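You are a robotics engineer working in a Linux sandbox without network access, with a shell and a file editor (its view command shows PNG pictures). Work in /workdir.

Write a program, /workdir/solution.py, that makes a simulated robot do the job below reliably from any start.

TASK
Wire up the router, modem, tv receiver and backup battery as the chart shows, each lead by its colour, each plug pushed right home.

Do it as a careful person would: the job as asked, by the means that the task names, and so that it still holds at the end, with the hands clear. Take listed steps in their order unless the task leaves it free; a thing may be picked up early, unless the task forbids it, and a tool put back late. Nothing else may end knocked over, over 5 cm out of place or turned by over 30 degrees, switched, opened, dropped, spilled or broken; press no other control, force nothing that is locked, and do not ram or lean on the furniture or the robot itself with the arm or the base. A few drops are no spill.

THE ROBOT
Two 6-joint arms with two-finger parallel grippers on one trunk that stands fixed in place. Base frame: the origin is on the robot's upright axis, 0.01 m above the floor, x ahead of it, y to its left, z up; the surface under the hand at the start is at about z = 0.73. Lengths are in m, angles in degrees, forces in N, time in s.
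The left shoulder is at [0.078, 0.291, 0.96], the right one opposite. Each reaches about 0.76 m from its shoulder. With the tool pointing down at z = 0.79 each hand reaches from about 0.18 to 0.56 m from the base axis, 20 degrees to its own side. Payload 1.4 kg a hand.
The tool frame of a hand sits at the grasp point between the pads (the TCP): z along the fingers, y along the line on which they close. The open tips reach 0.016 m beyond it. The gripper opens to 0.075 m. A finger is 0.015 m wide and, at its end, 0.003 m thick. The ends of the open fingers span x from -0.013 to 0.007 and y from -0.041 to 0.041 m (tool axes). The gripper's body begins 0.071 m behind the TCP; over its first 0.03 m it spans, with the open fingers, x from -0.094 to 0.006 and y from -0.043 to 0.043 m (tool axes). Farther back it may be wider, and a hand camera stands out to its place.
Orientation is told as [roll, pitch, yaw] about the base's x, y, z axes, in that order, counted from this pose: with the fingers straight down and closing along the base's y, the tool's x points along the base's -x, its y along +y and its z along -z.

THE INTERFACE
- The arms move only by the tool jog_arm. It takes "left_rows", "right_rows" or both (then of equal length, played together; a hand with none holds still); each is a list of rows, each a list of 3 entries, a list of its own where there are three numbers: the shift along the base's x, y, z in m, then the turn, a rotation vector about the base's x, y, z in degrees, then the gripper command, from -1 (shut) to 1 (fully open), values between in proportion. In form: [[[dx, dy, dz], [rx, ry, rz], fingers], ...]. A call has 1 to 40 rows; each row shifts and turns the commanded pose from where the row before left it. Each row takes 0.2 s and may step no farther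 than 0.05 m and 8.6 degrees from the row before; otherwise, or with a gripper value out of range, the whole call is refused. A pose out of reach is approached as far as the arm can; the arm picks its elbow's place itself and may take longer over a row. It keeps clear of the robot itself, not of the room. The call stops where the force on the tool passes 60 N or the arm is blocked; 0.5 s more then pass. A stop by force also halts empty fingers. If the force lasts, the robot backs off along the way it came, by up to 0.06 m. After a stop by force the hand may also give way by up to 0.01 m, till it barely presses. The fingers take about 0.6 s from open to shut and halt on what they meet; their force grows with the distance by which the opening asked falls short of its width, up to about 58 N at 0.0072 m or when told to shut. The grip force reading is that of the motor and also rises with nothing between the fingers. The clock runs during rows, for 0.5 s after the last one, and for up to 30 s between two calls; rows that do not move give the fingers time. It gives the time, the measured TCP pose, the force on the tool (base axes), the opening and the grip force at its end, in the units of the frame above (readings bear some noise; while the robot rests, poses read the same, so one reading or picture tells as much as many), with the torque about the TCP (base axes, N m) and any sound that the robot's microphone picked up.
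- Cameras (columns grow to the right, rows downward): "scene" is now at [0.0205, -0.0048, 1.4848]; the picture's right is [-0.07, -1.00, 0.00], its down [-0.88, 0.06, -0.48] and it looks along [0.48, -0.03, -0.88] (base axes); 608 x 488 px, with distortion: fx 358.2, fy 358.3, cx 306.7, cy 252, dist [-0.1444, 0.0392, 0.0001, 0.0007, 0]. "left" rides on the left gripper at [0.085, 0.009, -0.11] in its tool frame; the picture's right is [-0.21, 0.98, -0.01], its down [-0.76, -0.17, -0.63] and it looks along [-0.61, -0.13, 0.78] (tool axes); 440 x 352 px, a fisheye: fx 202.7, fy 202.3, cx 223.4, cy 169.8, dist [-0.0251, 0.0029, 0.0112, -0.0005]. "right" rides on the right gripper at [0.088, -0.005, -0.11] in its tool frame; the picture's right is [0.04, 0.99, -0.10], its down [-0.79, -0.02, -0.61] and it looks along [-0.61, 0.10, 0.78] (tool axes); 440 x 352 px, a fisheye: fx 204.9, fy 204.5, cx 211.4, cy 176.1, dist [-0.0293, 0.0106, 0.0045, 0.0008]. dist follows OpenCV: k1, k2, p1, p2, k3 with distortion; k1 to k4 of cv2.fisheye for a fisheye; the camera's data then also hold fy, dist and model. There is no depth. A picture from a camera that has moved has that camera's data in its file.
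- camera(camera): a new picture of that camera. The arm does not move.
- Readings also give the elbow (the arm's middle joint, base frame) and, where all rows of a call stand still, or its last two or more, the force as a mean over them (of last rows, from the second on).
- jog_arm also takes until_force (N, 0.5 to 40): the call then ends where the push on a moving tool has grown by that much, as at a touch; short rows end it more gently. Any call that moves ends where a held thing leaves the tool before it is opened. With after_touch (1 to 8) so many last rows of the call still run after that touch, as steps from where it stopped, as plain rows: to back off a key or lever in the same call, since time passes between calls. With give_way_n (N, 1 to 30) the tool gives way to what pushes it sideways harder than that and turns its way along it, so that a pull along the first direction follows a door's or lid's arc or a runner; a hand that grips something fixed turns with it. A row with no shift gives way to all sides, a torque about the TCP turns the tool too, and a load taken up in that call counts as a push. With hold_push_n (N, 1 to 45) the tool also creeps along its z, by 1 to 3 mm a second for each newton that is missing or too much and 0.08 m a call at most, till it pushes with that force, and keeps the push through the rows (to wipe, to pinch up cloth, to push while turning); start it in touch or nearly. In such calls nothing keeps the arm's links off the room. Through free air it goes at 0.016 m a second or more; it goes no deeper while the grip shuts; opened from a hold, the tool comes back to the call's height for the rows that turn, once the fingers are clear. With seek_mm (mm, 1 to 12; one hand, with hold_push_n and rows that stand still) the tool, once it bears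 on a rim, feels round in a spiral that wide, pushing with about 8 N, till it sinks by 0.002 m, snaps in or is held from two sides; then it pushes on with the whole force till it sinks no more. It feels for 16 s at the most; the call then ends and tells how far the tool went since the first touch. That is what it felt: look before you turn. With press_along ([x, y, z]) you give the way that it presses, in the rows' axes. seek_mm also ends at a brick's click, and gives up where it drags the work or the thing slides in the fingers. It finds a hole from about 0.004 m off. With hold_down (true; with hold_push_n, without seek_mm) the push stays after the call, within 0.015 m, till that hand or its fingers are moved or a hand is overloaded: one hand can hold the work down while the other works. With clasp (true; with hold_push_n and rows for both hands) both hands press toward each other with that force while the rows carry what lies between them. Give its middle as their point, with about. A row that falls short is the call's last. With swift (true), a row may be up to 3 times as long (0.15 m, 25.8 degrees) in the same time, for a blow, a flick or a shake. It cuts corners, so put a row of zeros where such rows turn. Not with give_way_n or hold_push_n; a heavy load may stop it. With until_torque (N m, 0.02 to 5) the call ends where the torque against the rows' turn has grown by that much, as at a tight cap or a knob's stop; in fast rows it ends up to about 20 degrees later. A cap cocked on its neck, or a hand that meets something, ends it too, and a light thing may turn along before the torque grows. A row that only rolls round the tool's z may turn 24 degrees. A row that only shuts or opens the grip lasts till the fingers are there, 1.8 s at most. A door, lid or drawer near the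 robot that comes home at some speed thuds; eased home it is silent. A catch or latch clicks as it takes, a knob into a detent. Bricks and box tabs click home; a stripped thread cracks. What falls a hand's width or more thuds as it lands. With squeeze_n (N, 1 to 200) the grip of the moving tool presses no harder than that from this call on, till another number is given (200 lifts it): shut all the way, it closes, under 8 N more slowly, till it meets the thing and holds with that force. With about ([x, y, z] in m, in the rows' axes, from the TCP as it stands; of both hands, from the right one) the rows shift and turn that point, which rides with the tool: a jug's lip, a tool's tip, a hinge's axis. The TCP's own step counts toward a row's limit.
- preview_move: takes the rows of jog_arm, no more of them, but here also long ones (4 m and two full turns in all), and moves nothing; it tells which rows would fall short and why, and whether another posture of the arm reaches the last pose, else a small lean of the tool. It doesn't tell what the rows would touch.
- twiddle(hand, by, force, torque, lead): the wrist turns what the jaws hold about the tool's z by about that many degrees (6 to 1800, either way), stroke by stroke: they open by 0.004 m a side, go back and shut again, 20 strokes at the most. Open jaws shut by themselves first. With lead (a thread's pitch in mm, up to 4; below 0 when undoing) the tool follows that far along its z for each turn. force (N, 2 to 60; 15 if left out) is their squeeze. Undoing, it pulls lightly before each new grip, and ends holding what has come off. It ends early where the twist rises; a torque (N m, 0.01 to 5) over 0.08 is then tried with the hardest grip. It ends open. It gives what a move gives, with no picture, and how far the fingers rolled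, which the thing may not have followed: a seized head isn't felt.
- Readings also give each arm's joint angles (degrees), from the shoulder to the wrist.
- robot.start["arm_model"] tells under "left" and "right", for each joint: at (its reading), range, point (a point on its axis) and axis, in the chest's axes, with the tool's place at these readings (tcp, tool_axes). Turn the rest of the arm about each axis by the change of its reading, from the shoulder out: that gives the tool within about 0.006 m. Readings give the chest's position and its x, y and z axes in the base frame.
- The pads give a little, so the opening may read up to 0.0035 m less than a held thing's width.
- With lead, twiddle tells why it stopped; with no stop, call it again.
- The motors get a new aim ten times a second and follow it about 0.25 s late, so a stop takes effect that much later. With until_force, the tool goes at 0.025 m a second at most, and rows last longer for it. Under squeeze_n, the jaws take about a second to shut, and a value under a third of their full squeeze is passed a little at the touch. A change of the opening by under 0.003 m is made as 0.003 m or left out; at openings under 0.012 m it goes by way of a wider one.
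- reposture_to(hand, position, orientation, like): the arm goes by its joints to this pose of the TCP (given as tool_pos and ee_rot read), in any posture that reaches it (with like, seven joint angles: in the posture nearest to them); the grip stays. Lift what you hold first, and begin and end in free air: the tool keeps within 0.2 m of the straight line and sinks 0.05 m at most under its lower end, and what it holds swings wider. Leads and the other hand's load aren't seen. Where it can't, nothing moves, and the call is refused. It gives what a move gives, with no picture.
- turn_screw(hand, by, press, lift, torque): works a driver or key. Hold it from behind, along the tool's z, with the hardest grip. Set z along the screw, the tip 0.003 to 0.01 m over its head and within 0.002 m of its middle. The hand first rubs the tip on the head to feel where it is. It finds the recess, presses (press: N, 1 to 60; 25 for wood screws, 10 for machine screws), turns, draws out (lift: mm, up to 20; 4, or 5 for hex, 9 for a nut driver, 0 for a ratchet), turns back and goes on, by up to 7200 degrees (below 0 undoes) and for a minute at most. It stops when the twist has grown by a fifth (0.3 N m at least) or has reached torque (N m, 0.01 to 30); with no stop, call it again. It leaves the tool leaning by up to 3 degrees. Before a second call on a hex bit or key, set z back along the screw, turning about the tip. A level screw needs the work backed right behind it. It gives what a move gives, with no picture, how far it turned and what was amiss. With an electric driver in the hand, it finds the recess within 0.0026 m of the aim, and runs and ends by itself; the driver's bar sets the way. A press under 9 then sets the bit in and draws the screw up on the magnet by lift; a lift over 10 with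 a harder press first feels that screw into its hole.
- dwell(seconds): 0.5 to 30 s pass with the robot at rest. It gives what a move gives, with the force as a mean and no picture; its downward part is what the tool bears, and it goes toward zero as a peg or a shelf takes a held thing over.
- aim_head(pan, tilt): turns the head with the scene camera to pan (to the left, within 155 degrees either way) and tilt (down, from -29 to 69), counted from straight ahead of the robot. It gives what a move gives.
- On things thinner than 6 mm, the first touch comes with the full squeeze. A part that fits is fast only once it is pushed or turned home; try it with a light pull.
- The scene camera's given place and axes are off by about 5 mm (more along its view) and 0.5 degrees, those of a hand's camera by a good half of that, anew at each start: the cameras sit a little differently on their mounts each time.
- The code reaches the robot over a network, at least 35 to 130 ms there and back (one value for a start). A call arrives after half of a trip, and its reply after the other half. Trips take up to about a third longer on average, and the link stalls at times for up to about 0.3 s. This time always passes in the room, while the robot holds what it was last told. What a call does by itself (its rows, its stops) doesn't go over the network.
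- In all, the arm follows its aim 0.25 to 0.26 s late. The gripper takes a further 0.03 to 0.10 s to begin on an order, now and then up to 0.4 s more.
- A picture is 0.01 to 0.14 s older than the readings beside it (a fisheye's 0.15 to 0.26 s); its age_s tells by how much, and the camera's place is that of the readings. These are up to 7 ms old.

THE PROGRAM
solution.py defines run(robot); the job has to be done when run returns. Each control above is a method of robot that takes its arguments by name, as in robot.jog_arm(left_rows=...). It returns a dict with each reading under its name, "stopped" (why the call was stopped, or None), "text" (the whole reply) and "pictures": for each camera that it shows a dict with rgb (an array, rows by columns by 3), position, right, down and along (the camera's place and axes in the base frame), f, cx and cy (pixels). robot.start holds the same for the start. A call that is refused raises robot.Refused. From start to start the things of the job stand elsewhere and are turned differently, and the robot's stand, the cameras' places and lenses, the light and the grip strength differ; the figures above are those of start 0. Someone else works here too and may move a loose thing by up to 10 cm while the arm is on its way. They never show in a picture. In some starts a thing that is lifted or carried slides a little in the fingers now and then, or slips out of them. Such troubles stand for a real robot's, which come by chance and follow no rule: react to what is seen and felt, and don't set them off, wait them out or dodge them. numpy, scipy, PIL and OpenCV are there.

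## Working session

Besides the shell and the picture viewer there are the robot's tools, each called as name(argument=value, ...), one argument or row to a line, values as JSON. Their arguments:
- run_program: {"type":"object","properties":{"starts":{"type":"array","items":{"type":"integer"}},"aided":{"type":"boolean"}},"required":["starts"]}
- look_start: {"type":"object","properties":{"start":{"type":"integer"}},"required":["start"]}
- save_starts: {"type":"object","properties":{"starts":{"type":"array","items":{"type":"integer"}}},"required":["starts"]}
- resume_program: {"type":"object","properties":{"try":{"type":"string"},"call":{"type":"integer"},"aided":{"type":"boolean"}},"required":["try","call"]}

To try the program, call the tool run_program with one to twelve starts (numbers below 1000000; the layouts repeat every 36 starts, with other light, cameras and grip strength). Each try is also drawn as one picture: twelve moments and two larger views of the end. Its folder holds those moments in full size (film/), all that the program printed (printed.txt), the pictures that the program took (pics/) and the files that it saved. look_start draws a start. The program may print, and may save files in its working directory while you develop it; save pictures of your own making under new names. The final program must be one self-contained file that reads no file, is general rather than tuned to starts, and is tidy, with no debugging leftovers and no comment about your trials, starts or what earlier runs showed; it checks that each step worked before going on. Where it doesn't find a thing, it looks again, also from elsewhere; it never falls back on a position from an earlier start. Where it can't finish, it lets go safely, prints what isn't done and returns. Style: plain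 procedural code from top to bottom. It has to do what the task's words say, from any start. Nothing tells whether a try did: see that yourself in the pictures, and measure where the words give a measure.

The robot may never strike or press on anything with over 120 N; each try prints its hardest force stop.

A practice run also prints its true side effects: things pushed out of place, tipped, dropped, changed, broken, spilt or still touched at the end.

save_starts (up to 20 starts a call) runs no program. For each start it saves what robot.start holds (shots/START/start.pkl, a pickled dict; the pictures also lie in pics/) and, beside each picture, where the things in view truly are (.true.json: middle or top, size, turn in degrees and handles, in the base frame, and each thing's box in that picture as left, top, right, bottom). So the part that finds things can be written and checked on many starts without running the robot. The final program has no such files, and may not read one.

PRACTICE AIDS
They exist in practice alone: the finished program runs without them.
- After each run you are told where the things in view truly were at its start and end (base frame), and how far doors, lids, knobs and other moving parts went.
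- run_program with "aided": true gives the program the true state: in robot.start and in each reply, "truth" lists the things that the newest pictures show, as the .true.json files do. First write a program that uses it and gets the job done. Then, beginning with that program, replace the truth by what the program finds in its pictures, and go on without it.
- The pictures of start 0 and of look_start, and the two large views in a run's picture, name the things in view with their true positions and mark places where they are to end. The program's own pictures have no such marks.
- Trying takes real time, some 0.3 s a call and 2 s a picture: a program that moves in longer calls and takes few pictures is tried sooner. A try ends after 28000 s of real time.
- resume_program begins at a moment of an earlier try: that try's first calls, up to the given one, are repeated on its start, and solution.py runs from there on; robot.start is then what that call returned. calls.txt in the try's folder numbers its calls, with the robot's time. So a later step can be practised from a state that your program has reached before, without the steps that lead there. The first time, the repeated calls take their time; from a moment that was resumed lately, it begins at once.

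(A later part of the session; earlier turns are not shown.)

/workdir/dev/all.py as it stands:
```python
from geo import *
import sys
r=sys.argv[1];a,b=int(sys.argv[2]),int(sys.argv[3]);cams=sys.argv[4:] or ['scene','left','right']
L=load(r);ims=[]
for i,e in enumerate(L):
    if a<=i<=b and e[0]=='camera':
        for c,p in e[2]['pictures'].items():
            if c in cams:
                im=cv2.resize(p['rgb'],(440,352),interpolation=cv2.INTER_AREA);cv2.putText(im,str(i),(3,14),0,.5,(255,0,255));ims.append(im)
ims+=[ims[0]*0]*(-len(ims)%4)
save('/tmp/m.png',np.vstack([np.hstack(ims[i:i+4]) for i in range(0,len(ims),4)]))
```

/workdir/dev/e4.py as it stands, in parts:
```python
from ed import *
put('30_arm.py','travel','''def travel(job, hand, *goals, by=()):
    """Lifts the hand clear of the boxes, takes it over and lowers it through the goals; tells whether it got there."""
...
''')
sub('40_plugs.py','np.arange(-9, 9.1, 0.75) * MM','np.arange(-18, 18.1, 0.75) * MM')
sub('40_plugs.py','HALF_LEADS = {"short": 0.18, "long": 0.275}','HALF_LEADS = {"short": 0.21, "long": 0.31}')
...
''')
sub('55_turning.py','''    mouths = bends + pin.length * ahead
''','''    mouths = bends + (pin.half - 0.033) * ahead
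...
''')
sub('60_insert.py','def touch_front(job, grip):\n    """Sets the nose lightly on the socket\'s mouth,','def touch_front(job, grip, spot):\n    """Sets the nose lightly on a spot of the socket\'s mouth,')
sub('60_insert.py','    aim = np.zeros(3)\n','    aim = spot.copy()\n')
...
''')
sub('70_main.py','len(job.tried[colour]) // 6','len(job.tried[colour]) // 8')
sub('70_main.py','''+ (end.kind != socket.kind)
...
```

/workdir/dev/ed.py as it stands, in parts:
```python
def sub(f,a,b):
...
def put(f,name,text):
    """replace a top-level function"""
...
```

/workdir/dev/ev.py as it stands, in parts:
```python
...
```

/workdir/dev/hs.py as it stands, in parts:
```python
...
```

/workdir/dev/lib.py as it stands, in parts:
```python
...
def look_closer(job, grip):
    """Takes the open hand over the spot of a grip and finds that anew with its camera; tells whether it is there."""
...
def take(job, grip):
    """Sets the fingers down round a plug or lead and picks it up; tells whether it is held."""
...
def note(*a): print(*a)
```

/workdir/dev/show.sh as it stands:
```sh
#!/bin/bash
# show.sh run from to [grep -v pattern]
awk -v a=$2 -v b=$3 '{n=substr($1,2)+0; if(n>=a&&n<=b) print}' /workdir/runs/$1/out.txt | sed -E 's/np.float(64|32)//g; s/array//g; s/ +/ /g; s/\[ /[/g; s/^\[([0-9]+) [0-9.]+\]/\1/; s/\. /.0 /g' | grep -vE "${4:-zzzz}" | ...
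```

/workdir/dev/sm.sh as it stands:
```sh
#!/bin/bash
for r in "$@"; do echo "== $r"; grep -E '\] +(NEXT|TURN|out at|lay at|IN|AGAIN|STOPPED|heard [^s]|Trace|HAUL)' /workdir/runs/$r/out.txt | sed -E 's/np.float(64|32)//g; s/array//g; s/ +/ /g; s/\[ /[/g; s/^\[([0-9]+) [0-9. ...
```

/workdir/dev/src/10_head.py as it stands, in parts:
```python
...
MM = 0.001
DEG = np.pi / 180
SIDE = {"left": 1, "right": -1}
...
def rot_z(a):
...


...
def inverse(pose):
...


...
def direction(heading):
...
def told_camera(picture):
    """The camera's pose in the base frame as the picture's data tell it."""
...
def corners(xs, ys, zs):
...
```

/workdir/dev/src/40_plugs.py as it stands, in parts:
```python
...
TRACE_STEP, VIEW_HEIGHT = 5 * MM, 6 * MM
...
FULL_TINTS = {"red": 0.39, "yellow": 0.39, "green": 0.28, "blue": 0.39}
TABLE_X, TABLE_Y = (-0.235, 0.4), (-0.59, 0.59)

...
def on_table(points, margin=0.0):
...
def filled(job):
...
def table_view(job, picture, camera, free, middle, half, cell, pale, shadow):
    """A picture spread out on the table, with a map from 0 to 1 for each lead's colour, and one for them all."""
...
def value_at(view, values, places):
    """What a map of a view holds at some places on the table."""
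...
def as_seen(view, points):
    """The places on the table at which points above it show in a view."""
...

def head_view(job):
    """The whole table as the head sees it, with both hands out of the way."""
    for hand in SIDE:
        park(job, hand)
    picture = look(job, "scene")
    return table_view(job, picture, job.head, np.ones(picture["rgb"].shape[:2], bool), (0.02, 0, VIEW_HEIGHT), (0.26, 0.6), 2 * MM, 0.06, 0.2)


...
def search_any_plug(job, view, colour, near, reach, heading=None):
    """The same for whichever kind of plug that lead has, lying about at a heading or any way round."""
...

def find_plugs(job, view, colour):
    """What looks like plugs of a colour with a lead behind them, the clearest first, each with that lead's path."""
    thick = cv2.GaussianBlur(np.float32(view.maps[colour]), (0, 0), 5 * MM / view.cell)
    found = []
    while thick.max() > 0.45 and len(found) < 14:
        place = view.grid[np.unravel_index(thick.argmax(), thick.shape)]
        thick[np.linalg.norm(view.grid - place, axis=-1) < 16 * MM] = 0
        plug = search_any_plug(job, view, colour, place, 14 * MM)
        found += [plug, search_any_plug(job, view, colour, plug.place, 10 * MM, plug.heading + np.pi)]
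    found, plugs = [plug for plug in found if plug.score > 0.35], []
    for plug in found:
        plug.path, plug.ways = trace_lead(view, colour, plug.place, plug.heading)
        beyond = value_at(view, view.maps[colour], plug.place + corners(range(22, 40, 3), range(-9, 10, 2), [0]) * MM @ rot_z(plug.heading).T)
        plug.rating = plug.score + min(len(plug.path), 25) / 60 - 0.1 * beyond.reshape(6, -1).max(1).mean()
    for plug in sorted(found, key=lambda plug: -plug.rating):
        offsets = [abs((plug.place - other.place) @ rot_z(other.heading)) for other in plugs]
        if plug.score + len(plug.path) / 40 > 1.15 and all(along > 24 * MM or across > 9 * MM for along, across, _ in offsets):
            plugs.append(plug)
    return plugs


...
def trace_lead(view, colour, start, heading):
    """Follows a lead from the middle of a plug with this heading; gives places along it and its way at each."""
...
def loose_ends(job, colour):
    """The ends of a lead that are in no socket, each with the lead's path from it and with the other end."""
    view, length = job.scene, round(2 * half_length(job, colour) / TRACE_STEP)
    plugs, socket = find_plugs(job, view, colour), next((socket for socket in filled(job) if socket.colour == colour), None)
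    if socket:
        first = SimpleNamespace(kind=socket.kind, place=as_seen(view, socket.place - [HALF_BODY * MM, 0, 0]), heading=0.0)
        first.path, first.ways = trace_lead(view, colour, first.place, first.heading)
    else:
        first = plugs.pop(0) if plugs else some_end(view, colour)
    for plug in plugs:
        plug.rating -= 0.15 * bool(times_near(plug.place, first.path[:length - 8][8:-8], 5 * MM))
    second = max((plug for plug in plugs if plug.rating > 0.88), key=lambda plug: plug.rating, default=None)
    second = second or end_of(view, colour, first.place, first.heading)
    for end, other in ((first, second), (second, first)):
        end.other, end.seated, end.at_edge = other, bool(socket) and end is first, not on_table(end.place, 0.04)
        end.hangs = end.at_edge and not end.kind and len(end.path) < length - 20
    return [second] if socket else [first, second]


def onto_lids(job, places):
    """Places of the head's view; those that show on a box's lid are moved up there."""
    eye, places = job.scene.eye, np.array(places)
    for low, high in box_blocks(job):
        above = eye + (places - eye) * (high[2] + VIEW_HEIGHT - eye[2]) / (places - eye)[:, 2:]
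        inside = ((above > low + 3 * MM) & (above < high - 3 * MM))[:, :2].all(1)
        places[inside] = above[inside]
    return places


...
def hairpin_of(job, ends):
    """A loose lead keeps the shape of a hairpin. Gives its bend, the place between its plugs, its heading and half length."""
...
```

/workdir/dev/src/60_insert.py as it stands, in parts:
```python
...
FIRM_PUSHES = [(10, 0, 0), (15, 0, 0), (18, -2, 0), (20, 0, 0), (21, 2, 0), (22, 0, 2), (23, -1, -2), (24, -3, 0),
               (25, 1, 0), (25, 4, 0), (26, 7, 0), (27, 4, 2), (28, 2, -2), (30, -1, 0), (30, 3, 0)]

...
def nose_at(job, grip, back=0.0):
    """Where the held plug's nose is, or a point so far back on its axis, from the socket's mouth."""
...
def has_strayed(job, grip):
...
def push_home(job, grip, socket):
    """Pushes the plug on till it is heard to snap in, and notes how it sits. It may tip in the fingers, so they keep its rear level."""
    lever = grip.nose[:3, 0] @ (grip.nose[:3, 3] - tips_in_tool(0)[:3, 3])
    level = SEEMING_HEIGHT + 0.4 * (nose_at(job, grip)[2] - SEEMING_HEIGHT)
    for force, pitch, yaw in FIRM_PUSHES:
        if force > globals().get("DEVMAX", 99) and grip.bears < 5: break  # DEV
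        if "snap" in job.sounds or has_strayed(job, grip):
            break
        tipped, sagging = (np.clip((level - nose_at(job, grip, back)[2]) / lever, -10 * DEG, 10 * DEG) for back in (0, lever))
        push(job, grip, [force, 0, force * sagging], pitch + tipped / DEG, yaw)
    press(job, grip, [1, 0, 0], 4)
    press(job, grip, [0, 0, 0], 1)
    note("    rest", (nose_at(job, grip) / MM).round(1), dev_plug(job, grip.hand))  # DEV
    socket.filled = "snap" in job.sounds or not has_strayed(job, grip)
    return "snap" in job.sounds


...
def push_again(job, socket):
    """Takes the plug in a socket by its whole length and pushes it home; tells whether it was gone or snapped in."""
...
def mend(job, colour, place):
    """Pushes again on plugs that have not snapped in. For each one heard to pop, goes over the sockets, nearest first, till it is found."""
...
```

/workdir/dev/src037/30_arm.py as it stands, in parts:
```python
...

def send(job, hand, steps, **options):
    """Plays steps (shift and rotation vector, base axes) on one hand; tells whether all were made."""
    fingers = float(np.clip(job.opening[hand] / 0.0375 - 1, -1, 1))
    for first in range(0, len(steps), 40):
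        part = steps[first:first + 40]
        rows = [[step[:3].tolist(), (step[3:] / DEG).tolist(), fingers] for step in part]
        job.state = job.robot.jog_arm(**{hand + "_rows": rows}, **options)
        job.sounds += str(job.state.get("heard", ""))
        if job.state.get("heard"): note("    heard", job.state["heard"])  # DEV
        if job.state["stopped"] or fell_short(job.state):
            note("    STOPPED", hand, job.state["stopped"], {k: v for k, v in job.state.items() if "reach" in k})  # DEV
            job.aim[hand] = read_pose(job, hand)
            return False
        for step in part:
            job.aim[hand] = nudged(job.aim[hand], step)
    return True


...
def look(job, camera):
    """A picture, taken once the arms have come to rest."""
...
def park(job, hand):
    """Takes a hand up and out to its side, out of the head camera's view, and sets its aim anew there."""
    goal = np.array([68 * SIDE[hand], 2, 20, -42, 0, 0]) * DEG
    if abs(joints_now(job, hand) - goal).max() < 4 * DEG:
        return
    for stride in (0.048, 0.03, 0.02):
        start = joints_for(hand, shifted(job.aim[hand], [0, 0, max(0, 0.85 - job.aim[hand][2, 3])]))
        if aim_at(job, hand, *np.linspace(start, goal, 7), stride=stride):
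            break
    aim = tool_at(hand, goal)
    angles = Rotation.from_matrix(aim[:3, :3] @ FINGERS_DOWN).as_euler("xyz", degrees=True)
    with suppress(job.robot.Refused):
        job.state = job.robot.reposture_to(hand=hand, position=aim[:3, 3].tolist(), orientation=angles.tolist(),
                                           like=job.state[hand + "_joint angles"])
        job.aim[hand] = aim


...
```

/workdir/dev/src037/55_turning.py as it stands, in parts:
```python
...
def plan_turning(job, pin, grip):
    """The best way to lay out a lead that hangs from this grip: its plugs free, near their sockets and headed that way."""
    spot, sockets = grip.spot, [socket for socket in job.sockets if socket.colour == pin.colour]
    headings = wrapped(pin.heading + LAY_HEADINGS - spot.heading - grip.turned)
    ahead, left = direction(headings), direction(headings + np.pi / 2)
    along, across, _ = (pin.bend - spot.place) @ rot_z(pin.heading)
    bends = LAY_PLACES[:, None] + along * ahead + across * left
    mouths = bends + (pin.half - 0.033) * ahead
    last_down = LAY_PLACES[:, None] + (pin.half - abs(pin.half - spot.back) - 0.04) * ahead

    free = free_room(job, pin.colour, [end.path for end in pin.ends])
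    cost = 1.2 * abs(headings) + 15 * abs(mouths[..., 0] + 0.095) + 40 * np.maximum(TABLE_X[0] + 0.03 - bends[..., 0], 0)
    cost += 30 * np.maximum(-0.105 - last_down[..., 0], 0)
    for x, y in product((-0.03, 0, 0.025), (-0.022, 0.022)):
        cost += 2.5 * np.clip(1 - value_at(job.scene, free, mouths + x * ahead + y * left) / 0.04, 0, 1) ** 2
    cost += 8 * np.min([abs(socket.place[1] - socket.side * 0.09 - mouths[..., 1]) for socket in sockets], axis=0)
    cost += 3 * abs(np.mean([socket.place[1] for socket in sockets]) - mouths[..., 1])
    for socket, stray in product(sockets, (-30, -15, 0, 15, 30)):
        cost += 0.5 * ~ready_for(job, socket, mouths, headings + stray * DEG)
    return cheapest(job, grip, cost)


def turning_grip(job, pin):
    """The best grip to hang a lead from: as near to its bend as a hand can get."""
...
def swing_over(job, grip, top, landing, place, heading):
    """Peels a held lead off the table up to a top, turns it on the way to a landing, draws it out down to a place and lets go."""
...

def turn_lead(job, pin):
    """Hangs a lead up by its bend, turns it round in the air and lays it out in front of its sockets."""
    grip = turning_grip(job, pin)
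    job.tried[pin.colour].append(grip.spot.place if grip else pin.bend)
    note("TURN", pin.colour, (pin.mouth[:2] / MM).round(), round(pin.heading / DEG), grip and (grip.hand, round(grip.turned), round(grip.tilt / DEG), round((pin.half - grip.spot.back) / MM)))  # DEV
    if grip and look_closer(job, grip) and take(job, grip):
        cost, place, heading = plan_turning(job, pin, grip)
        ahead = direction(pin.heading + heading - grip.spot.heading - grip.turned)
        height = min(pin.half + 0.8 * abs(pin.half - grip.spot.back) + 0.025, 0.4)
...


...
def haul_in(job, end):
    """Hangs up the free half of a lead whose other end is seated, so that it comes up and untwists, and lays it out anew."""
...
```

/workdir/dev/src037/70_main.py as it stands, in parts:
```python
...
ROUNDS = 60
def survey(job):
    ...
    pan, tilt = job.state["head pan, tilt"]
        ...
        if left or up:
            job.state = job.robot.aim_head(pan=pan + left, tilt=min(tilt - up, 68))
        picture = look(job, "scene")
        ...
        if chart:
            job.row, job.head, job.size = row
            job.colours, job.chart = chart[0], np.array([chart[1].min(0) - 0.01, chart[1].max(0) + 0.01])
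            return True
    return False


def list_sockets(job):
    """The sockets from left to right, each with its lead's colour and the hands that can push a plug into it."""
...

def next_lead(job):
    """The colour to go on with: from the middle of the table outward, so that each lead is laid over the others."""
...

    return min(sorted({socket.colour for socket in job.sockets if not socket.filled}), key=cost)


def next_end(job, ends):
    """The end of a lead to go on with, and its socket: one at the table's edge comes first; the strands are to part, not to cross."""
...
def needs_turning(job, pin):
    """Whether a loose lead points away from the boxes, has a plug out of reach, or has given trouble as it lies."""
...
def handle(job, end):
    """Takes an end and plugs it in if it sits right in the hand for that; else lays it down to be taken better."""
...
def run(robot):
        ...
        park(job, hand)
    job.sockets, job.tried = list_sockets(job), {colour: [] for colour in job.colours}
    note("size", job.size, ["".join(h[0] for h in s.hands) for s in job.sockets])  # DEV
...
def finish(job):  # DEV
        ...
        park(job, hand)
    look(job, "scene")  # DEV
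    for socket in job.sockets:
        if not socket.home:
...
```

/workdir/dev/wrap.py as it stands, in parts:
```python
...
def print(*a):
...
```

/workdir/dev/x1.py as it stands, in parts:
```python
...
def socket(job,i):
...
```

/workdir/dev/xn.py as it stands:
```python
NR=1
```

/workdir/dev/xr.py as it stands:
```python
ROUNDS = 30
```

```bash
cd /workdir/dev; export OMP_NUM_THREADS=1; python3 - <<'E'
from ed import *
f='40_plugs.py'
put(f,'head_view','''
def head_view(job, left=0):
    """The whole table as the head sees it, turned so many degrees to the left, with both hands out of the way."""
    for hand in SIDE:
        park(job, hand)
    pan, tilt = job.state["head pan, tilt"]
    if not hasattr(job, "pan"): job.pan, job.base_by_head = pan, job.head @ inverse(told_camera(job.robot.start["pictures"]["scene"]))  # DEV
    if abs(job.pan + left - pan) > 3:
        take_in(job, job.robot.aim_head(pan=job.pan + left, tilt=tilt))
    picture = look(job, "scene")
    camera, free = job.base_by_head @ told_camera(picture), np.ones(picture["rgb"].shape[:2], bool)
    job.robot.log[-1][3]["head"] = job.head = camera  # DEV
    return table_view(job, picture, camera, free, (0.02, 0, VIEW_HEIGHT), (0.26, 0.6), 2 * MM, 0.06, 0.2)
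''')
sub(f,'''def onto_lids(''','''def find_lead(job, colour):
    """The loose ends of a lead, or none if it can't be found. Where it shows no plug, the head looks to either side as well."""
    ends = loose_ends(job, colour)
    for left in (20, -20, 0):
        if not any(end.kind for end in ends):
            job.scene = head_view(job, left)
            ends = loose_ends(job, colour)
    return ends if len(ends[0].path) + len(ends[0].other.path) > 16 else []


def shows_lead(job, socket):
    """Whether a lead of its colour is seen to come out of a socket."""
    stub = socket.place + corners(range(-62, -43, 3), range(-14, 15, 2), [-3]) * MM
    return value_at(job.scene, job.scene.maps[socket.colour], as_seen(job.scene, stub)).reshape(7, -1).max(1).mean() > 0.04


def onto_lids(''')
f='30_arm.py'
sub(f,'''def send(''','''def take_in(job, reply):
    job.state = reply
    job.sounds += str(reply.get("heard", ""))
    if job.state.get("heard"): note("    heard", job.state["heard"])  # DEV


def send(''')
sub(f,'''        job.state = job.robot.jog_arm(**{hand + "_rows": rows}, **options)
        job.sounds += str(job.state.get("heard", ""))
        if job.state.get("heard"): note("    heard", job.state["heard"])  # DEV
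''','''        take_in(job, job.robot.jog_arm(**{hand + "_rows": rows}, **options))
''')
sub(f,'''        job.state = job.robot.reposture_to(hand=hand, position=aim[:3, 3].tolist(), orientation=angles.tolist(),
                                           like=job.state[hand + "_joint angles"])
''','''        take_in(job, job.robot.reposture_to(hand=hand, position=aim[:3, 3].tolist(), orientation=angles.tolist(),
                                            like=job.state[hand + "_joint angles"]))
''')
f='60_insert.py'
sub(f,'''or not has_strayed(job, grip)
    return "snap"''','''or not has_strayed(job, grip) and abs(nose_at(job, grip)[1]) < 6 * MM
    return "snap"''')
sub(f,'-10 * DEG, 10 * DEG) for back','-7 * DEG, 7 * DEG) for back')
sub(f,'(26, 7, 0)','(26, 6, 0)')
f='55_turning.py'
put(f,'turn_lead','''
def turn_lead(job, pin, grip):
    """Hangs a lead up by its bend, turns it round in the air and lays it out in front of its sockets."""
    job.tried[pin.colour].append(grip.spot.place)
    note("TURN", pin.colour, (pin.mouth[:2] / MM).round(), round(pin.heading / DEG), grip and (grip.hand, round(grip.turned), round(grip.tilt / DEG), round((pin.half - grip.spot.back) / MM)))  # DEV
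    if look_closer(job, grip) and take(job, grip):
        _, place, heading = plan_turning(job, pin, grip)
        ahead = direction(pin.heading + heading - grip.spot.heading - grip.turned)
        height = min(pin.half + 0.8 * abs(pin.half - grip.spot.back) + 0.025, 0.4)
        landing = np.clip(place + ahead * (height - 0.02) + [0, 0, height], [-1, -0.54, 0], [-0.06, 0.54, 1])
        note("  out at", landing[:2] / MM, round(np.arctan2(ahead[1], ahead[0]) / DEG), "h", round(height / MM), "cost", round(_, 1))  # DEV
        swing_over(job, grip, [-0.08, np.clip(pin.mouth[1], -0.45, 0.45), height], landing, place, heading)
''')
sub(f,'''    cost += 30 * np.maximum(-0.105 - last_down[..., 0], 0)
''','''    cost += 30 * np.maximum(-0.105 - last_down[..., 0], 0) + 100 * np.maximum(abs(mouths[..., 1]) - 0.52, 0)
''')
f='70_main.py'
sub(f,'''            job.row, job.head, job.size = row
''','''            job.row, camera, job.size = row
            job.head = camera  # DEV
            job.pan, job.base_by_head = job.state["head pan, tilt"][0], camera @ inverse(told_camera(picture))
''')
sub(f,'job.state = job.robot.aim_head(pan=pan + left, tilt=min(tilt - up, 68))','take_in(job, job.robot.aim_head(pan=pan + left, tilt=min(tilt - up, 68)))')
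put(f,'wire_up','''
def work_on(job, colour):
    """Does the next thing that a lead needs, and sees to any plug that has not snapped in or has come loose."""
    ends = find_lead(job, colour)
    if not ends:
        job.lost.add(colour)
        return
    pin = len(ends) == 2 and hairpin_of(job, ends)
    grip = pin and needs_turning(job, pin) and turning_grip(job, pin)
    if grip:
        turn_lead(job, pin, grip)
    else:
        end = next_end(job, ends)
        note("NEXT", end.colour, end.kind, (end.place[:2] / MM).round(), round(end.heading / DEG), round(end.score, 2), "L", len(end.path), "to", end.socket.name, len(job.tried[end.colour]))  # DEV
        if end.other.seated and (end.hangs or len(job.tried[colour]) % 5 == 4):
            haul_in(job, end)
        else:
            handle(job, end)
    mend(job, colour, ends[0].place)


def wire_up(job):
    """Plugs in one plug after another, looking at the table anew before each grip and once more at the end."""
    job.lost = getattr(job, "lost", set())  # DEV
    for _ in range(ROUNDS):
        job.scene = head_view(job)
        colours = {socket.colour for socket in job.sockets if not socket.filled} - job.lost
        if colours:
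            work_on(job, next_lead(job, colours))
        elif not any([push_again(job, socket) for socket in filled(job) if not shows_lead(job, socket)]):
            return
''')
sub(f,'def next_lead(job):','def next_lead(job, colours):')
sub(f,'min(sorted({socket.colour for socket in job.sockets if not socket.filled}), key=cost)','min(sorted(colours), key=cost)')
sub(f,'job.sockets, job.tried = list_sockets(job), {colour: [] for colour in job.colours}','job.sockets, job.tried, job.lost = list_sockets(job), {colour: [] for colour in job.colours}, set()')
sub(f,'''    look(job, "scene")  # DEV
''','')
E
echo NR=5 > xn.py; python3 build.py dev xh.py xn.py 037_start45:104
```

```text
(no output)
```

resume_program(
  try="037_start45",
  call=104,
  aided=true,
)

```text
start 45: the program ran to its end; ended at 376 s after 101 calls; force stops 1, the hardest at 67 N; side effects: none; picture: runs/041_start45/film.png
truly, at the start (base frame, m): blue lead middle [0.393, 0.407, 0.745]; blue network plug middle [0.287, 0.46, 0.748], turned 43.0 degrees; blue network plug middle [0.376, 0.522, 0.748], turned 27.0 degrees; red lead middle [0.391, 0.368, 0.747]; red round plug middle [0.302, 0.241, 0.748], turned 89.0 degrees; red flat plug middle [0.373, 0.324, 0.747], turned 90.0 degrees; green lead middle [0.386, 0.105, 0.745]; green round plug middle [0.388, 0.217, 0.748], turned -12.0 degrees; green round plug middle [0.453, 0.198, 0.748], turned -29.0 degrees; black lead middle [0.54, -0.45, 0.745]; black round plug middle [0.419, -0.467, 0.748], turned 85.0 degrees; black round plug middle [0.476, -0.356, 0.748], turned 67.0 degrees; yellow lead middle [0.459, -0.269, 0.745]; yellow network plug middle [0.297, -0.27, 0.748], turned 109.0 degrees; yellow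 network plug middle [0.31, -0.211, 0.748], turned 81.0 degrees
truly, at the end (base frame, m): blue lead middle [0.393, 0.407, 0.745]; blue network plug middle [0.287, 0.46, 0.748], turned 43.0 degrees; blue network plug middle [0.376, 0.522, 0.748], turned 27.0 degrees; red lead middle [0.391, 0.368, 0.747]; red round plug middle [0.302, 0.241, 0.748], turned 89.0 degrees; red flat plug middle [0.373, 0.324, 0.747], turned 90.0 degrees; green lead middle [0.379, 0.054, 0.756]; green round plug middle [0.483, 0.107, 0.769], turned -91.0 degrees; green round plug middle [0.483, -0.015, 0.77], turned -90.0 degrees; black lead middle [0.54, -0.45, 0.745]; black round plug middle [0.419, -0.467, 0.748], turned 85.0 degrees; black round plug middle [0.476, -0.356, 0.748], turned 67.0 degrees; yellow lead middle [0.459, -0.269, 0.745]; yellow network plug middle [0.297, -0.27, 0.748], turned 109.0 degrees; yellow network plug middle [0.31, -0.211, 0.748], turned 81.0 degrees
```

```bash
cd /workdir/dev; export OMP_NUM_THREADS=1; ./sm.sh 041_start45; rm /tmp/m.png; python3 hs.py 041_start45 0-400
```

```text
== 041_start45

6 TURN green [-221 62] -161 ('left', -6, 15, 180); out [-77 -258] -86 h 379 c 2.0
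21 TURN green [-138 -43] 168 ('left', -6, 15, 40)
26 TURN green [-138 -43] 168 ('left', -6, 15, 60); out [-60 -56] -52 h 283 c 1.3
40 green round [-68 -18] -38 0.77 L 84 >BATT.9 V 3; IN
69 green round [-24 28] 5 0.77 L 78 >ROUT.POWER 0; IN
```

View /tmp/m.png

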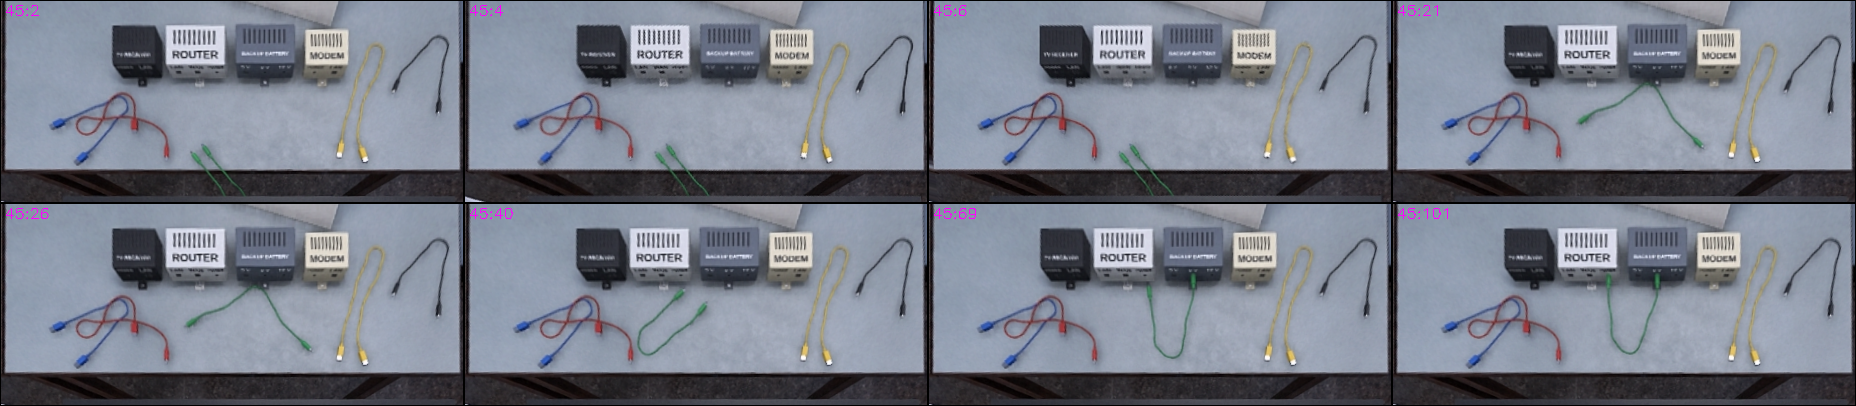

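```bash
cd /workdir/dev; export OMP_NUM_THREADS=1; python3 - <<'E'
from ed import *
f='40_plugs.py'
put(f,'find_plugs','''
def rating_of(view, plug):
    """How sure a find is: a true plug fits well, has a long lead behind it or one that leaves the table, and none ahead."""
    ahead = plug.place + corners(range(22, 40, 3), range(-9, 10, 2), [0]) * MM @ rot_z(plug.heading).T
    behind = min(len(plug.path), 25) if on_table(plug.path[-1], 12 * MM) else 20
    return plug.score + behind / 50 - 0.1 * value_at(view, view.maps[plug.colour], ahead).reshape(6, -1).max(1).mean()


def find_plugs(job, view, colour):
    """What looks like plugs of a colour on the table, the surest first, each with the path of its lead."""
    thick = cv2.GaussianBlur(np.float32(view.maps[colour]), (0, 0), 5 * MM / view.cell)
    found, plugs = [], []
    while thick.max() > 0.45 and len(found) < 16:
        place = view.grid[np.unravel_index(thick.argmax(), thick.shape)]
        thick[np.linalg.norm(view.grid - place, axis=-1) < 16 * MM] = 0
        plug = search_any_plug(job, view, colour, place, 14 * MM)
        found += [plug, search_any_plug(job, view, colour, plug.place, 10 * MM, plug.heading + np.pi)]
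    for plug in found:
        plug.path, plug.ways = trace_lead(view, colour, plug.place, plug.heading)
        plug.rating = rating_of(view, plug)
    for plug in sorted(found, key=lambda plug: -plug.rating):
        offsets = [abs((plug.place - other.place) @ rot_z(other.heading)) for other in plugs]
        if plug.rating > LEAST_RATING and all(along > 24 * MM or across > 9 * MM for along, across, _ in offsets):
            plugs.append(plug)
    return plugs
''')
sub(f,'plug.rating > 0.88)','plug.rating > LEAST_RATING)')
sub(f,'TABLE_X, TABLE_Y =','LEAST_RATING = 0.96\nTABLE_X, TABLE_Y =')
E
python3 build.py dev xr.py; R="037_start45 037_start46 037_start47 037_start48";R2="037_start49 030_start42 030_start43 030_start44 030_start37"; python3 ev.py lib $R > ev0.txt & python3 ev.py lib $R2; wait; cat ev0.txt
```

```text
156 166 1.7 42:493blaN16 37:97yelN23 37:123yelN144 37:137yelN146 37:148yelN140 37:153yelN140 37:158yelN141 37:163yelN140 37:243bluN3 37:502yelN228
156 162 1.6 47:282blaN15 47:295blaN18 47:332blaN23 47:471blaN36 48:188yelN23 48:214yelN37
```

run_program(
  starts=[50,51,52,53,54],
  aided=true,
)

```text
start 50: the program ran to its end; ended at 701 s after 389 calls; force stops 0; side effects: net blue lead is still touched; picture: runs/042_start50/film.png
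truly, at the start (base frame, m): blue lead middle [0.592, 0.558, 0.747]; blue network plug middle [0.505, 0.493, 0.751], turned 116.0 degrees; blue network plug middle [0.487, 0.529, 0.751], turned 116.0 degrees; red lead middle [0.405, 0.358, 0.748]; red round plug middle [0.282, 0.39, 0.751], turned 17.0 degrees; red flat plug middle [0.263, 0.334, 0.75], turned 85.0 degrees; green lead middle [0.316, 0.048, 0.748]; green round plug middle [0.35, 0.151, 0.751], turned -17.0 degrees; green round plug middle [0.313, 0.155, 0.75], turned -10.0 degrees; black lead middle [0.497, -0.297, 0.747]; black round plug middle [0.466, -0.404, 0.751], turned 153.0 degrees; black round plug middle [0.389, -0.338, 0.751], turned 116.0 degrees; yellow lead middle [0.425, -0.172, 0.772]; yellow network plug middle [0.322, -0.297, 0.751], turned 108.0 degrees; yellow network plug middle [0.258, -0.186, 0.751], turned 122.0 degrees
truly, at the end (base frame, m): blue lead middle [0.196, 0.577, 0.857]; blue network plug middle [0.203, 0.575, 0.719], turned 172.0 degrees; blue network plug middle [0.146, 0.582, 0.799], turned 135.0 degrees; red lead middle [0.329, 0.159, 0.756]; red round plug middle [0.464, 0.32, 0.773], turned -91.0 degrees; red flat plug middle [0.457, 0.024, 0.774], turned -91.0 degrees; green lead middle [0.364, 0.036, 0.758]; green round plug middle [0.457, -0.026, 0.773], turned -92.0 degrees; green round plug middle [0.46, 0.093, 0.773], turned -90.0 degrees; black lead middle [0.352, -0.107, 0.762]; black round plug middle [0.456, -0.077, 0.773], turned -92.0 degrees; black round plug middle [0.455, -0.15, 0.773], turned -91.0 degrees; yellow lead middle [0.321, -0.024, 0.754]; yellow network plug middle [0.462, 0.143, 0.773], turned -91.0 degrees; yellow network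 plug middle [0.456, -0.203, 0.773], turned -92.0 degrees
Not done: the blue lead is not plugged into TV RECEIVER LAN.
Not done: the blue lead is not plugged into ROUTER LAN.

start 51: the program ran to its end; ended at 1189 s after 600 calls; force stops 0; side effects: none; picture: runs/042_start51/film.png
truly, at the start (base frame, m): blue lead middle [0.711, 0.378, 0.739]; blue network plug middle [0.597, 0.362, 0.743], turned 91.0 degrees; blue network plug middle [0.612, 0.413, 0.743], turned 84.0 degrees; red lead middle [0.548, 0.471, 0.739]; red round plug middle [0.408, 0.406, 0.743], turned 114.0 degrees; red flat plug middle [0.392, 0.442, 0.742], turned 112.0 degrees; green lead middle [0.374, -0.029, 0.739]; green round plug middle [0.302, 0.062, 0.743], turned 18.0 degrees; green round plug middle [0.412, 0.092, 0.743], turned -9.0 degrees; black lead middle [0.444, -0.498, 0.739]; black round plug middle [0.352, -0.444, 0.743], turned 49.0 degrees; black round plug middle [0.378, -0.414, 0.743], turned 49.0 degrees; yellow lead middle [0.504, -0.324, 0.739]; yellow network plug middle [0.361, -0.248, 0.743], turned 59.0 degrees; yellow network plug middle [0.382, -0.214, 0.743], turned 59.0 degrees
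truly, at the end (base frame, m): blue lead middle [0.384, 0.177, 0.756]; blue network plug middle [0.477, 0.226, 0.766], turned 87.0 degrees; blue network plug middle [0.472, 0.157, 0.765], turned 86.0 degrees; red lead middle [0.362, 0.335, 0.759]; red round plug middle [0.476, 0.281, 0.766], turned 87.0 degrees; red flat plug middle [0.466, 0.211, 0.746], turned 49.0 degrees; green lead middle [0.352, -0.016, 0.752]; green round plug middle [0.462, 0.051, 0.766], turned -93.0 degrees; green round plug middle [0.454, -0.065, 0.765], turned -94.0 degrees; black lead middle [0.297, -0.357, 0.74]; black round plug middle [0.371, -0.271, 0.743], turned -41.0 degrees; black round plug middle [0.344, -0.277, 0.743], turned -26.0 degrees; yellow lead middle [0.338, -0.026, 0.748]; yellow network plug middle [0.468, 0.105, 0.766], turned -95.0 degrees; yellow network plug middle [0.444, -0.243, 0.766], turned -94.0 degrees
Not done: the red lead is not plugged into BACKUP BATTERY 5 V.
Not done: the black lead is not plugged into BACKUP BATTERY 12 V.
Not done: the black lead is not plugged into MODEM POWER.

start 52: the program ran to its end; ended at 986 s after 529 calls; force stops 0; side effects: none; picture: runs/042_start52/film.png
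truly, at the start (base frame, m): blue lead middle [0.54, 0.599, 0.734]; blue network plug middle [0.467, 0.518, 0.737], turned 115.0 degrees; blue network plug middle [0.421, 0.609, 0.737], turned 96.0 degrees; red lead middle [0.422, 0.473, 0.736]; red round plug middle [0.248, 0.473, 0.738], turned 104.0 degrees; red flat plug middle [0.298, 0.478, 0.736], turned 100.0 degrees; green lead middle [0.385, 0.18, 0.734]; green round plug middle [0.338, 0.294, 0.737], turned 11.0 degrees; green round plug middle [0.401, 0.277, 0.737], turned 17.0 degrees; black lead middle [0.483, -0.254, 0.734]; black round plug middle [0.419, -0.346, 0.737], turned 139.0 degrees; black round plug middle [0.414, -0.316, 0.737], turned 151.0 degrees; yellow lead middle [0.556, -0.193, 0.735]; yellow network plug middle [0.4, -0.219, 0.737], turned 87.0 degrees; yellow network plug middle [0.398, -0.165, 0.737], turned 120.0 degrees
truly, at the end (base frame, m): blue lead middle [0.349, 0.265, 0.748]; blue network plug middle [0.441, 0.327, 0.757], turned -77.0 degrees; blue network plug middle [0.458, 0.25, 0.757], turned -77.0 degrees; red lead middle [0.332, 0.195, 0.742]; red round plug middle [0.428, 0.374, 0.757], turned -78.0 degrees; red flat plug middle [0.493, 0.084, 0.757], turned -78.0 degrees; green lead middle [0.401, 0.075, 0.747]; green round plug middle [0.477, 0.159, 0.757], turned 103.0 degrees; green round plug middle [0.504, 0.039, 0.757], turned 101.0 degrees; black lead middle [0.43, -0.071, 0.746]; black round plug middle [0.531, -0.084, 0.757], turned -78.0 degrees; black round plug middle [0.514, -0.007, 0.758], turned -77.0 degrees; yellow lead middle [0.376, 0.017, 0.741]; yellow network plug middle [0.468, 0.204, 0.757], turned -76.0 degrees; yellow network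 plug middle [0.543, -0.131, 0.757], turned -78.0 degrees

start 53: the program ran to its end; ended at 1092 s after 633 calls; force stops 1, the hardest at 60 N; side effects: none; picture: runs/042_start53/film.png
truly, at the start (base frame, m): blue lead middle [0.698, 0.406, 0.744]; blue network plug middle [0.588, 0.394, 0.747], turned 84.0 degrees; blue network plug middle [0.594, 0.435, 0.747], turned 88.0 degrees; red lead middle [0.479, 0.251, 0.771]; red round plug middle [0.385, 0.329, 0.747], turned 10.0 degrees; red flat plug middle [0.379, 0.387, 0.746], turned 47.0 degrees; green lead middle [0.399, -0.06, 0.744]; green round plug middle [0.385, 0.042, 0.747], turned -11.0 degrees; green round plug middle [0.402, 0.053, 0.747], turned 18.0 degrees; black lead middle [0.339, -0.339, 0.744]; black round plug middle [0.274, -0.435, 0.747], turned 136.0 degrees; black round plug middle [0.222, -0.329, 0.747], turned 93.0 degrees; yellow lead middle [0.413, -0.306, 0.743]; yellow network plug middle [0.301, -0.191, 0.747], turned 42.0 degrees; yellow network plug middle [0.331, -0.165, 0.747], turned 40.0 degrees
truly, at the end (base frame, m): blue lead middle [0.395, 0.203, 0.763]; blue network plug middle [0.5, 0.216, 0.77], turned 79.0 degrees; blue network plug middle [0.486, 0.146, 0.769], turned -101.0 degrees; red lead middle [0.378, 0.146, 0.756]; red round plug middle [0.509, 0.269, 0.77], turned 80.0 degrees; red flat plug middle [0.453, -0.02, 0.77], turned 77.0 degrees; green lead middle [0.352, 0.013, 0.754]; green round plug middle [0.466, 0.045, 0.77], turned -101.0 degrees; green round plug middle [0.443, -0.071, 0.77], turned -101.0 degrees; black lead middle [0.33, -0.142, 0.759]; black round plug middle [0.42, -0.193, 0.77], turned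 -99.0 degrees; black round plug middle [0.433, -0.122, 0.77], turned -100.0 degrees; yellow lead middle [0.333, -0.049, 0.753]; yellow network plug middle [0.412, -0.245, 0.77], turned -102.0 degrees; yellow network plug middle [0.477, 0.095, 0.77], turned -100.0 degrees

start 54: the program ran to its end; ended at 1245 s after 678 calls; force stops 0; side effects: none; picture: runs/042_start54/film.png
truly, at the start (base frame, m): blue lead middle [0.566, 0.46, 0.751]; blue network plug middle [0.472, 0.403, 0.755], turned 110.0 degrees; blue network plug middle [0.458, 0.441, 0.755], turned 110.0 degrees; red lead middle [0.52, 0.217, 0.751]; red round plug middle [0.385, 0.133, 0.755], turned 71.0 degrees; red flat plug middle [0.443, 0.236, 0.754], turned 1.0 degrees; green lead middle [0.385, -0.148, 0.751]; green round plug middle [0.393, -0.032, 0.755], turned -24.0 degrees; green round plug middle [0.466, -0.066, 0.755], turned -11.0 degrees; black lead middle [0.45, -0.462, 0.751]; black round plug middle [0.358, -0.517, 0.755], turned 110.0 degrees; black round plug middle [0.344, -0.48, 0.755], turned 110.0 degrees; yellow lead middle [0.396, -0.339, 0.751]; yellow network plug middle [0.236, -0.316, 0.755], turned 70.0 degrees; yellow network plug middle [0.265, -0.218, 0.755], turned 55.0 degrees
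truly, at the end (base frame, m): blue lead middle [0.44, 0.167, 0.763]; blue network plug middle [0.525, 0.096, 0.778], turned -104.0 degrees; blue network plug middle [0.54, 0.164, 0.778], turned -103.0 degrees; red lead middle [0.397, 0.113, 0.765]; red round plug middle [0.551, 0.218, 0.778], turned -104.0 degrees; red flat plug middle [0.412, -0.044, 0.758], turned 47.0 degrees; green lead middle [0.383, -0.036, 0.764]; green round plug middle [0.499, -0.006, 0.778], turned -103.0 degrees; green round plug middle [0.473, -0.121, 0.778], turned -103.0 degrees; black lead middle [0.359, -0.177, 0.767]; black round plug middle [0.46, -0.172, 0.777], turned 77.0 degrees; black round plug middle [0.445, -0.24, 0.778], turned 76.0 degrees; yellow lead middle [0.348, -0.087, 0.762]; yellow network plug middle [0.513, 0.045, 0.778], turned -104.0 degrees; yellow network plug middle [0.434, -0.293, 0.778], turned -104.0 degrees
Not done: the red lead is not plugged into BACKUP BATTERY 5 V.
```

```bash
cd /workdir/dev; export OMP_NUM_THREADS=1; ./sm.sh 042_start50 | tail -4; ./sm.sh 042_start51 042_start54
```

```text
296 black round [-100 -188] -47 0.88 L 80 >MODE.POWER 1; IN
321 black round [-60 -148] 15 0.82 L 74 >BATT.12 V 0; IN
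355 TURN blue [16 454] -154 ('left', -3, 42, 60)
368 TURN blue [-182 527] 12 ('left', -6, 15, 170); out [-75 525] 86 h 371 c 3.5
== 042_start51

34 green round [-68 72] 85 0.79 L 85 >BATT.9 V 0; IN
65 green round [-180 30] 81 0.78 L 78 >ROUT.POWER 0; IN
88 TURN yellow [-83 -257] 153 ('right', -9, 15, 60); out [-60 -27] 73 h 383 c 2.1
103 yellow net [-98 -64] 81 0.75 L 110 >ROUT.WAN 1; lay [-124 75] from 85 to 90 c 1.5
115 yellow net [-118 86] 81 0.78 L 57 >ROUT.WAN 2; IN
142 yellow net [-36 -50] 13 0.71 L 41 >MODE.LAN 0; lay [-124 -150] from 13 to -50 c 0.6
155 yellow net [-94 -176] -60 0.78 L 44 >MODE.LAN 1; IN
178 TURN red [-105 398] -160 ('left', -3, 33, 50); out [-60 82] -75 h 375 c 1.8
192 red flat [-102 104] -88 0.77 L 105 >BATT.5 V 1; lay [-124 50] from -86 to -110 c 1.6
205 red flat [-118 52] -113 0.77 L 114 >BATT.5 V 2; IN False BATTERY 5 V red flat left off [-1 -1.5 -6 ]; AGAIN BATTERY 5 V False True
249 TURN red [-45 -29] -47 ('left', -6, 15, 40); out [-60 353] 71 h 367 c 2.7
263 red round [-90 224] 71 0.77 L 121 >RECE.POWER 1; IN
288 red flat [22 316] 38 0.67 L 58 >BATT.5 V 0; lay [-170 0] from 38 to -20 c 1.6; BLK
300 red flat [14 336] 65 0.8 L 113 >BATT.5 V 1; lay [-78 150] from 65 to -30 c 2.1
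314 red flat [-48 140] -45 0.79 L 53 >BATT.5 V 2
323 red flat [-48 140] -45 0.78 L 53 >BATT.5 V 3; lay [-124 200] from -12 to -70 c 1.7
338 red flat [-102 156] -79 0.79 L 108 >BATT.5 V 4
338 HAUL False ('left', 0.23, ((0.3470586910657407), ([-0.15, 0.53, 0 ]), (1.5707963267948
351 red flat [-36 204] -82 0.78 L 99 >BATT.5 V 5
356 red flat [-34 204] -78 0.78 L 99 >BATT.5 V 6
372 red flat [-36 202] -74 0.76 L 107 >BATT.5 V 7
381 TURN blue [102 378] -180 ('left', -3, 42, 110)
394 TURN blue [97 380] -179 ('left', -3, 42, 120)
407 TURN blue [93 381] 179 ('left', -3, 42, 80)
419 TURN blue [92 381] 179 ('left', -3, 42, 80); out [-60 350] 64 h 299 c 2.7
433 TURN blue [-65 263] 42 ('left', 0, 15, 10); out [-68 151] -63 h 243 c 2.0
447 TURN blue [-85 272] -41 ('left', 0, 15, 10); out [-60 186] 47 h 243 c 2.8
460 blue net [-60 196] 52 0.81 L 72 >RECE.LAN 6; IN
484 blue net [-98 130] -52 0.79 L 73 >ROUT.LAN 0; lay [-101 50] from -54 to 10 c 2.0
563 blue net [-100 50] -39 0.8 L 65 >ROUT.LAN 1; IN
587 TURN black [-84 -449] 145 ('right', -3, 15, 40); out [-60 -242] 57 h 267 c 2.3
== 042_start54

34 TURN green [-73 -23] 78 ('right', -6, 15, 30); out [-60 56] 60 h 259 c 1.6
47 green round [-40 4] 63 0.66 L 87 >BATT.9 V 1; lay [-101 -125] from 63 to 0 c 1.1
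60 green round [-60 8] 23 0.77 L 37 >ROUT.POWER 2; IN
85 green round [-68 -124] -13 0.74 L 79 >BATT.9 V 0; IN
109 TURN red [-142 200] -144 ('left', -3, 15, 30); out [-60 227] 63 h 359 c 2.0
123 TURN red [-109 138] 82 ('left', -3, 15, 40); out [-65 62 ] -64 h 367 c 2.2
138 red flat [-110 180] -20 0.81 L 121 >RECE.POWER 2; IN
164 red round [-84 42] 77 0.66 L 123 >RECE.POWER 0; STOPPED left stopped in row 4 (left hand): the held thing left the tool; the commanded
177 red round [-86 40] 79 0.58 L 122 >RECE.POWER 1; lay [-101 175] from 86 to 70 c 1.1
189 red round [-98 168] 126 0.76 L 66 >RECE.POWER 2; lay [-101 200] from 130 to 80 c 1.3
202 red round [-104 204] 121 0.76 L 77 >RECE.POWER 3; lay [-124 350] from 121 to 90 c 1.5
215 red round [-126 350] 131 0.77 L 124 >RECE.POWER 4
215 HAUL False ('right', 0.26, ((1.399900184400073), ([-0.15, -0.27, 0 ]), (1.570796326794
229 red round [-120 -38] 171 0.79 L 122 >RECE.POWER 5; lay [-101 125] from 169 to 60 c 3.3
242 red round [-106 122] 106 0.78 L 79 >RECE.POWER 6; lay [-124 225] from 108 to 70 c 1.3
254 red round [-122 222] 103 0.79 L 92 >RECE.POWER 7; lay [-101 250] from 105 to 70 c 0.7
266 TURN yellow [-195 -279] 171 ('right', -3, 15, 50); out [-92 -53] 77 h 375 c 2.6
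281 yellow net [-114 -110] 81 0.8 L 125 >MODE.LAN 1; IN
302 yellow net [-142 -152] 81 0.79 L 119 >ROUT.WAN 0; IN
325 TURN black [-49 -480] -145 ('right', -3, 15, 50); out [-60 -179] -31 h 275 c 2.3
340 black round [-106 -154] -66 0.8 L 81 >MODE.POWER 1; lay [-78 -200] from -70 to -50 c 1.4
353 black round [-70 -200] -34 0.82 L 83 >MODE.POWER 2; IN
377 black round [-66 -140] 49 0.81 L 73 >BATT.12 V 0; IN
464 TURN blue [-146 442] -145 ('left', -3, 33, 50); out [-60 248] -44 h 275 c 2.7
478 blue net [-102 282] -61 0.77 L 81 >ROUT.LAN 1; IN
553 blue net [-74 304] 43 0.83 L 76 >RECE.LAN 0; IN
581 red round [-110 244] 110 0.78 L 93 >RECE.POWER 8; lay [-101 275] from 110 to 60 c 0.9
593 red round [-104 270] 110 0.79 L 87 >RECE.POWER 9
593 HAUL False ('right', 0.26, ((2.999900184400074), ([-0.15, -0.27, 0 ]), (1.570796326794; heard pop; AGAIN BATTERY 5 V False True
613 red flat [-84 -172] 5 0.85 L 63 >BATT.5 V 10; lay [-124 -100] from 3 to 10 c 1.2
625 red round [-144 26] 4 0.51 L 61 >RECE.POWER 11; IN
664 red flat [-148 -100] -63 0.73 L 113 >BATT.5 V 0; lay [-78 -25] from -67 to -20 c 1.2
```

```bash
cd /workdir/dev; export OMP_NUM_THREADS=1; W=150 ./show.sh 042_start50 355 400; rm -f /tmp/m.png; python3 all.py 042_start50 355 384; python3 -c "
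import cv2;print(cv2.imread('/tmp/m.png').shape)"
```

```text
355 TURN blue [16.0 454.] -154 ('left', -3, 42, 60)
357 see lead [139.7 542.4] -155 score 0.87 crowd 0.17
361 down: floor -5.0 miss [9.66 0.45 0.02] F[3.2 2.1 -4.6] w18.3 T[0.487, 0.529, 0.751] 116.0 90
362 shut: width 0.9 ahead 10.2 z -4.4 F[2.4 1.5 -3.7] w0.0 T[0.488, 0.53, 0.751] 118.0 90
368 TURN blue [-182.0 527.] 12 ('left', -6, 15, 170)
370 see lead [-187.7 506.4] -64 score 1.0 crowd 0.55
373 down: floor 0.1 miss [1.78 1.8 0.0 ] F[0.4 0.4 -5.8] w18.9 T[0.31, 0.524, 0.752] 104.0 93
374 shut: width 4.5 ahead 5.0 z -0.4 F[0.5 0.4 -5.8] w3.6 T[0.313, 0.525, 0.752] -159.0 90
375 out at [-75.33 525.06] 86 h 371 cost 3.5
389 PRINT Not done: the blue lead is not plugged into TV RECEIVER LAN.
389 PRINT Not done: the blue lead is not plugged into ROUTER LAN.
(704, 1760, 3)
```

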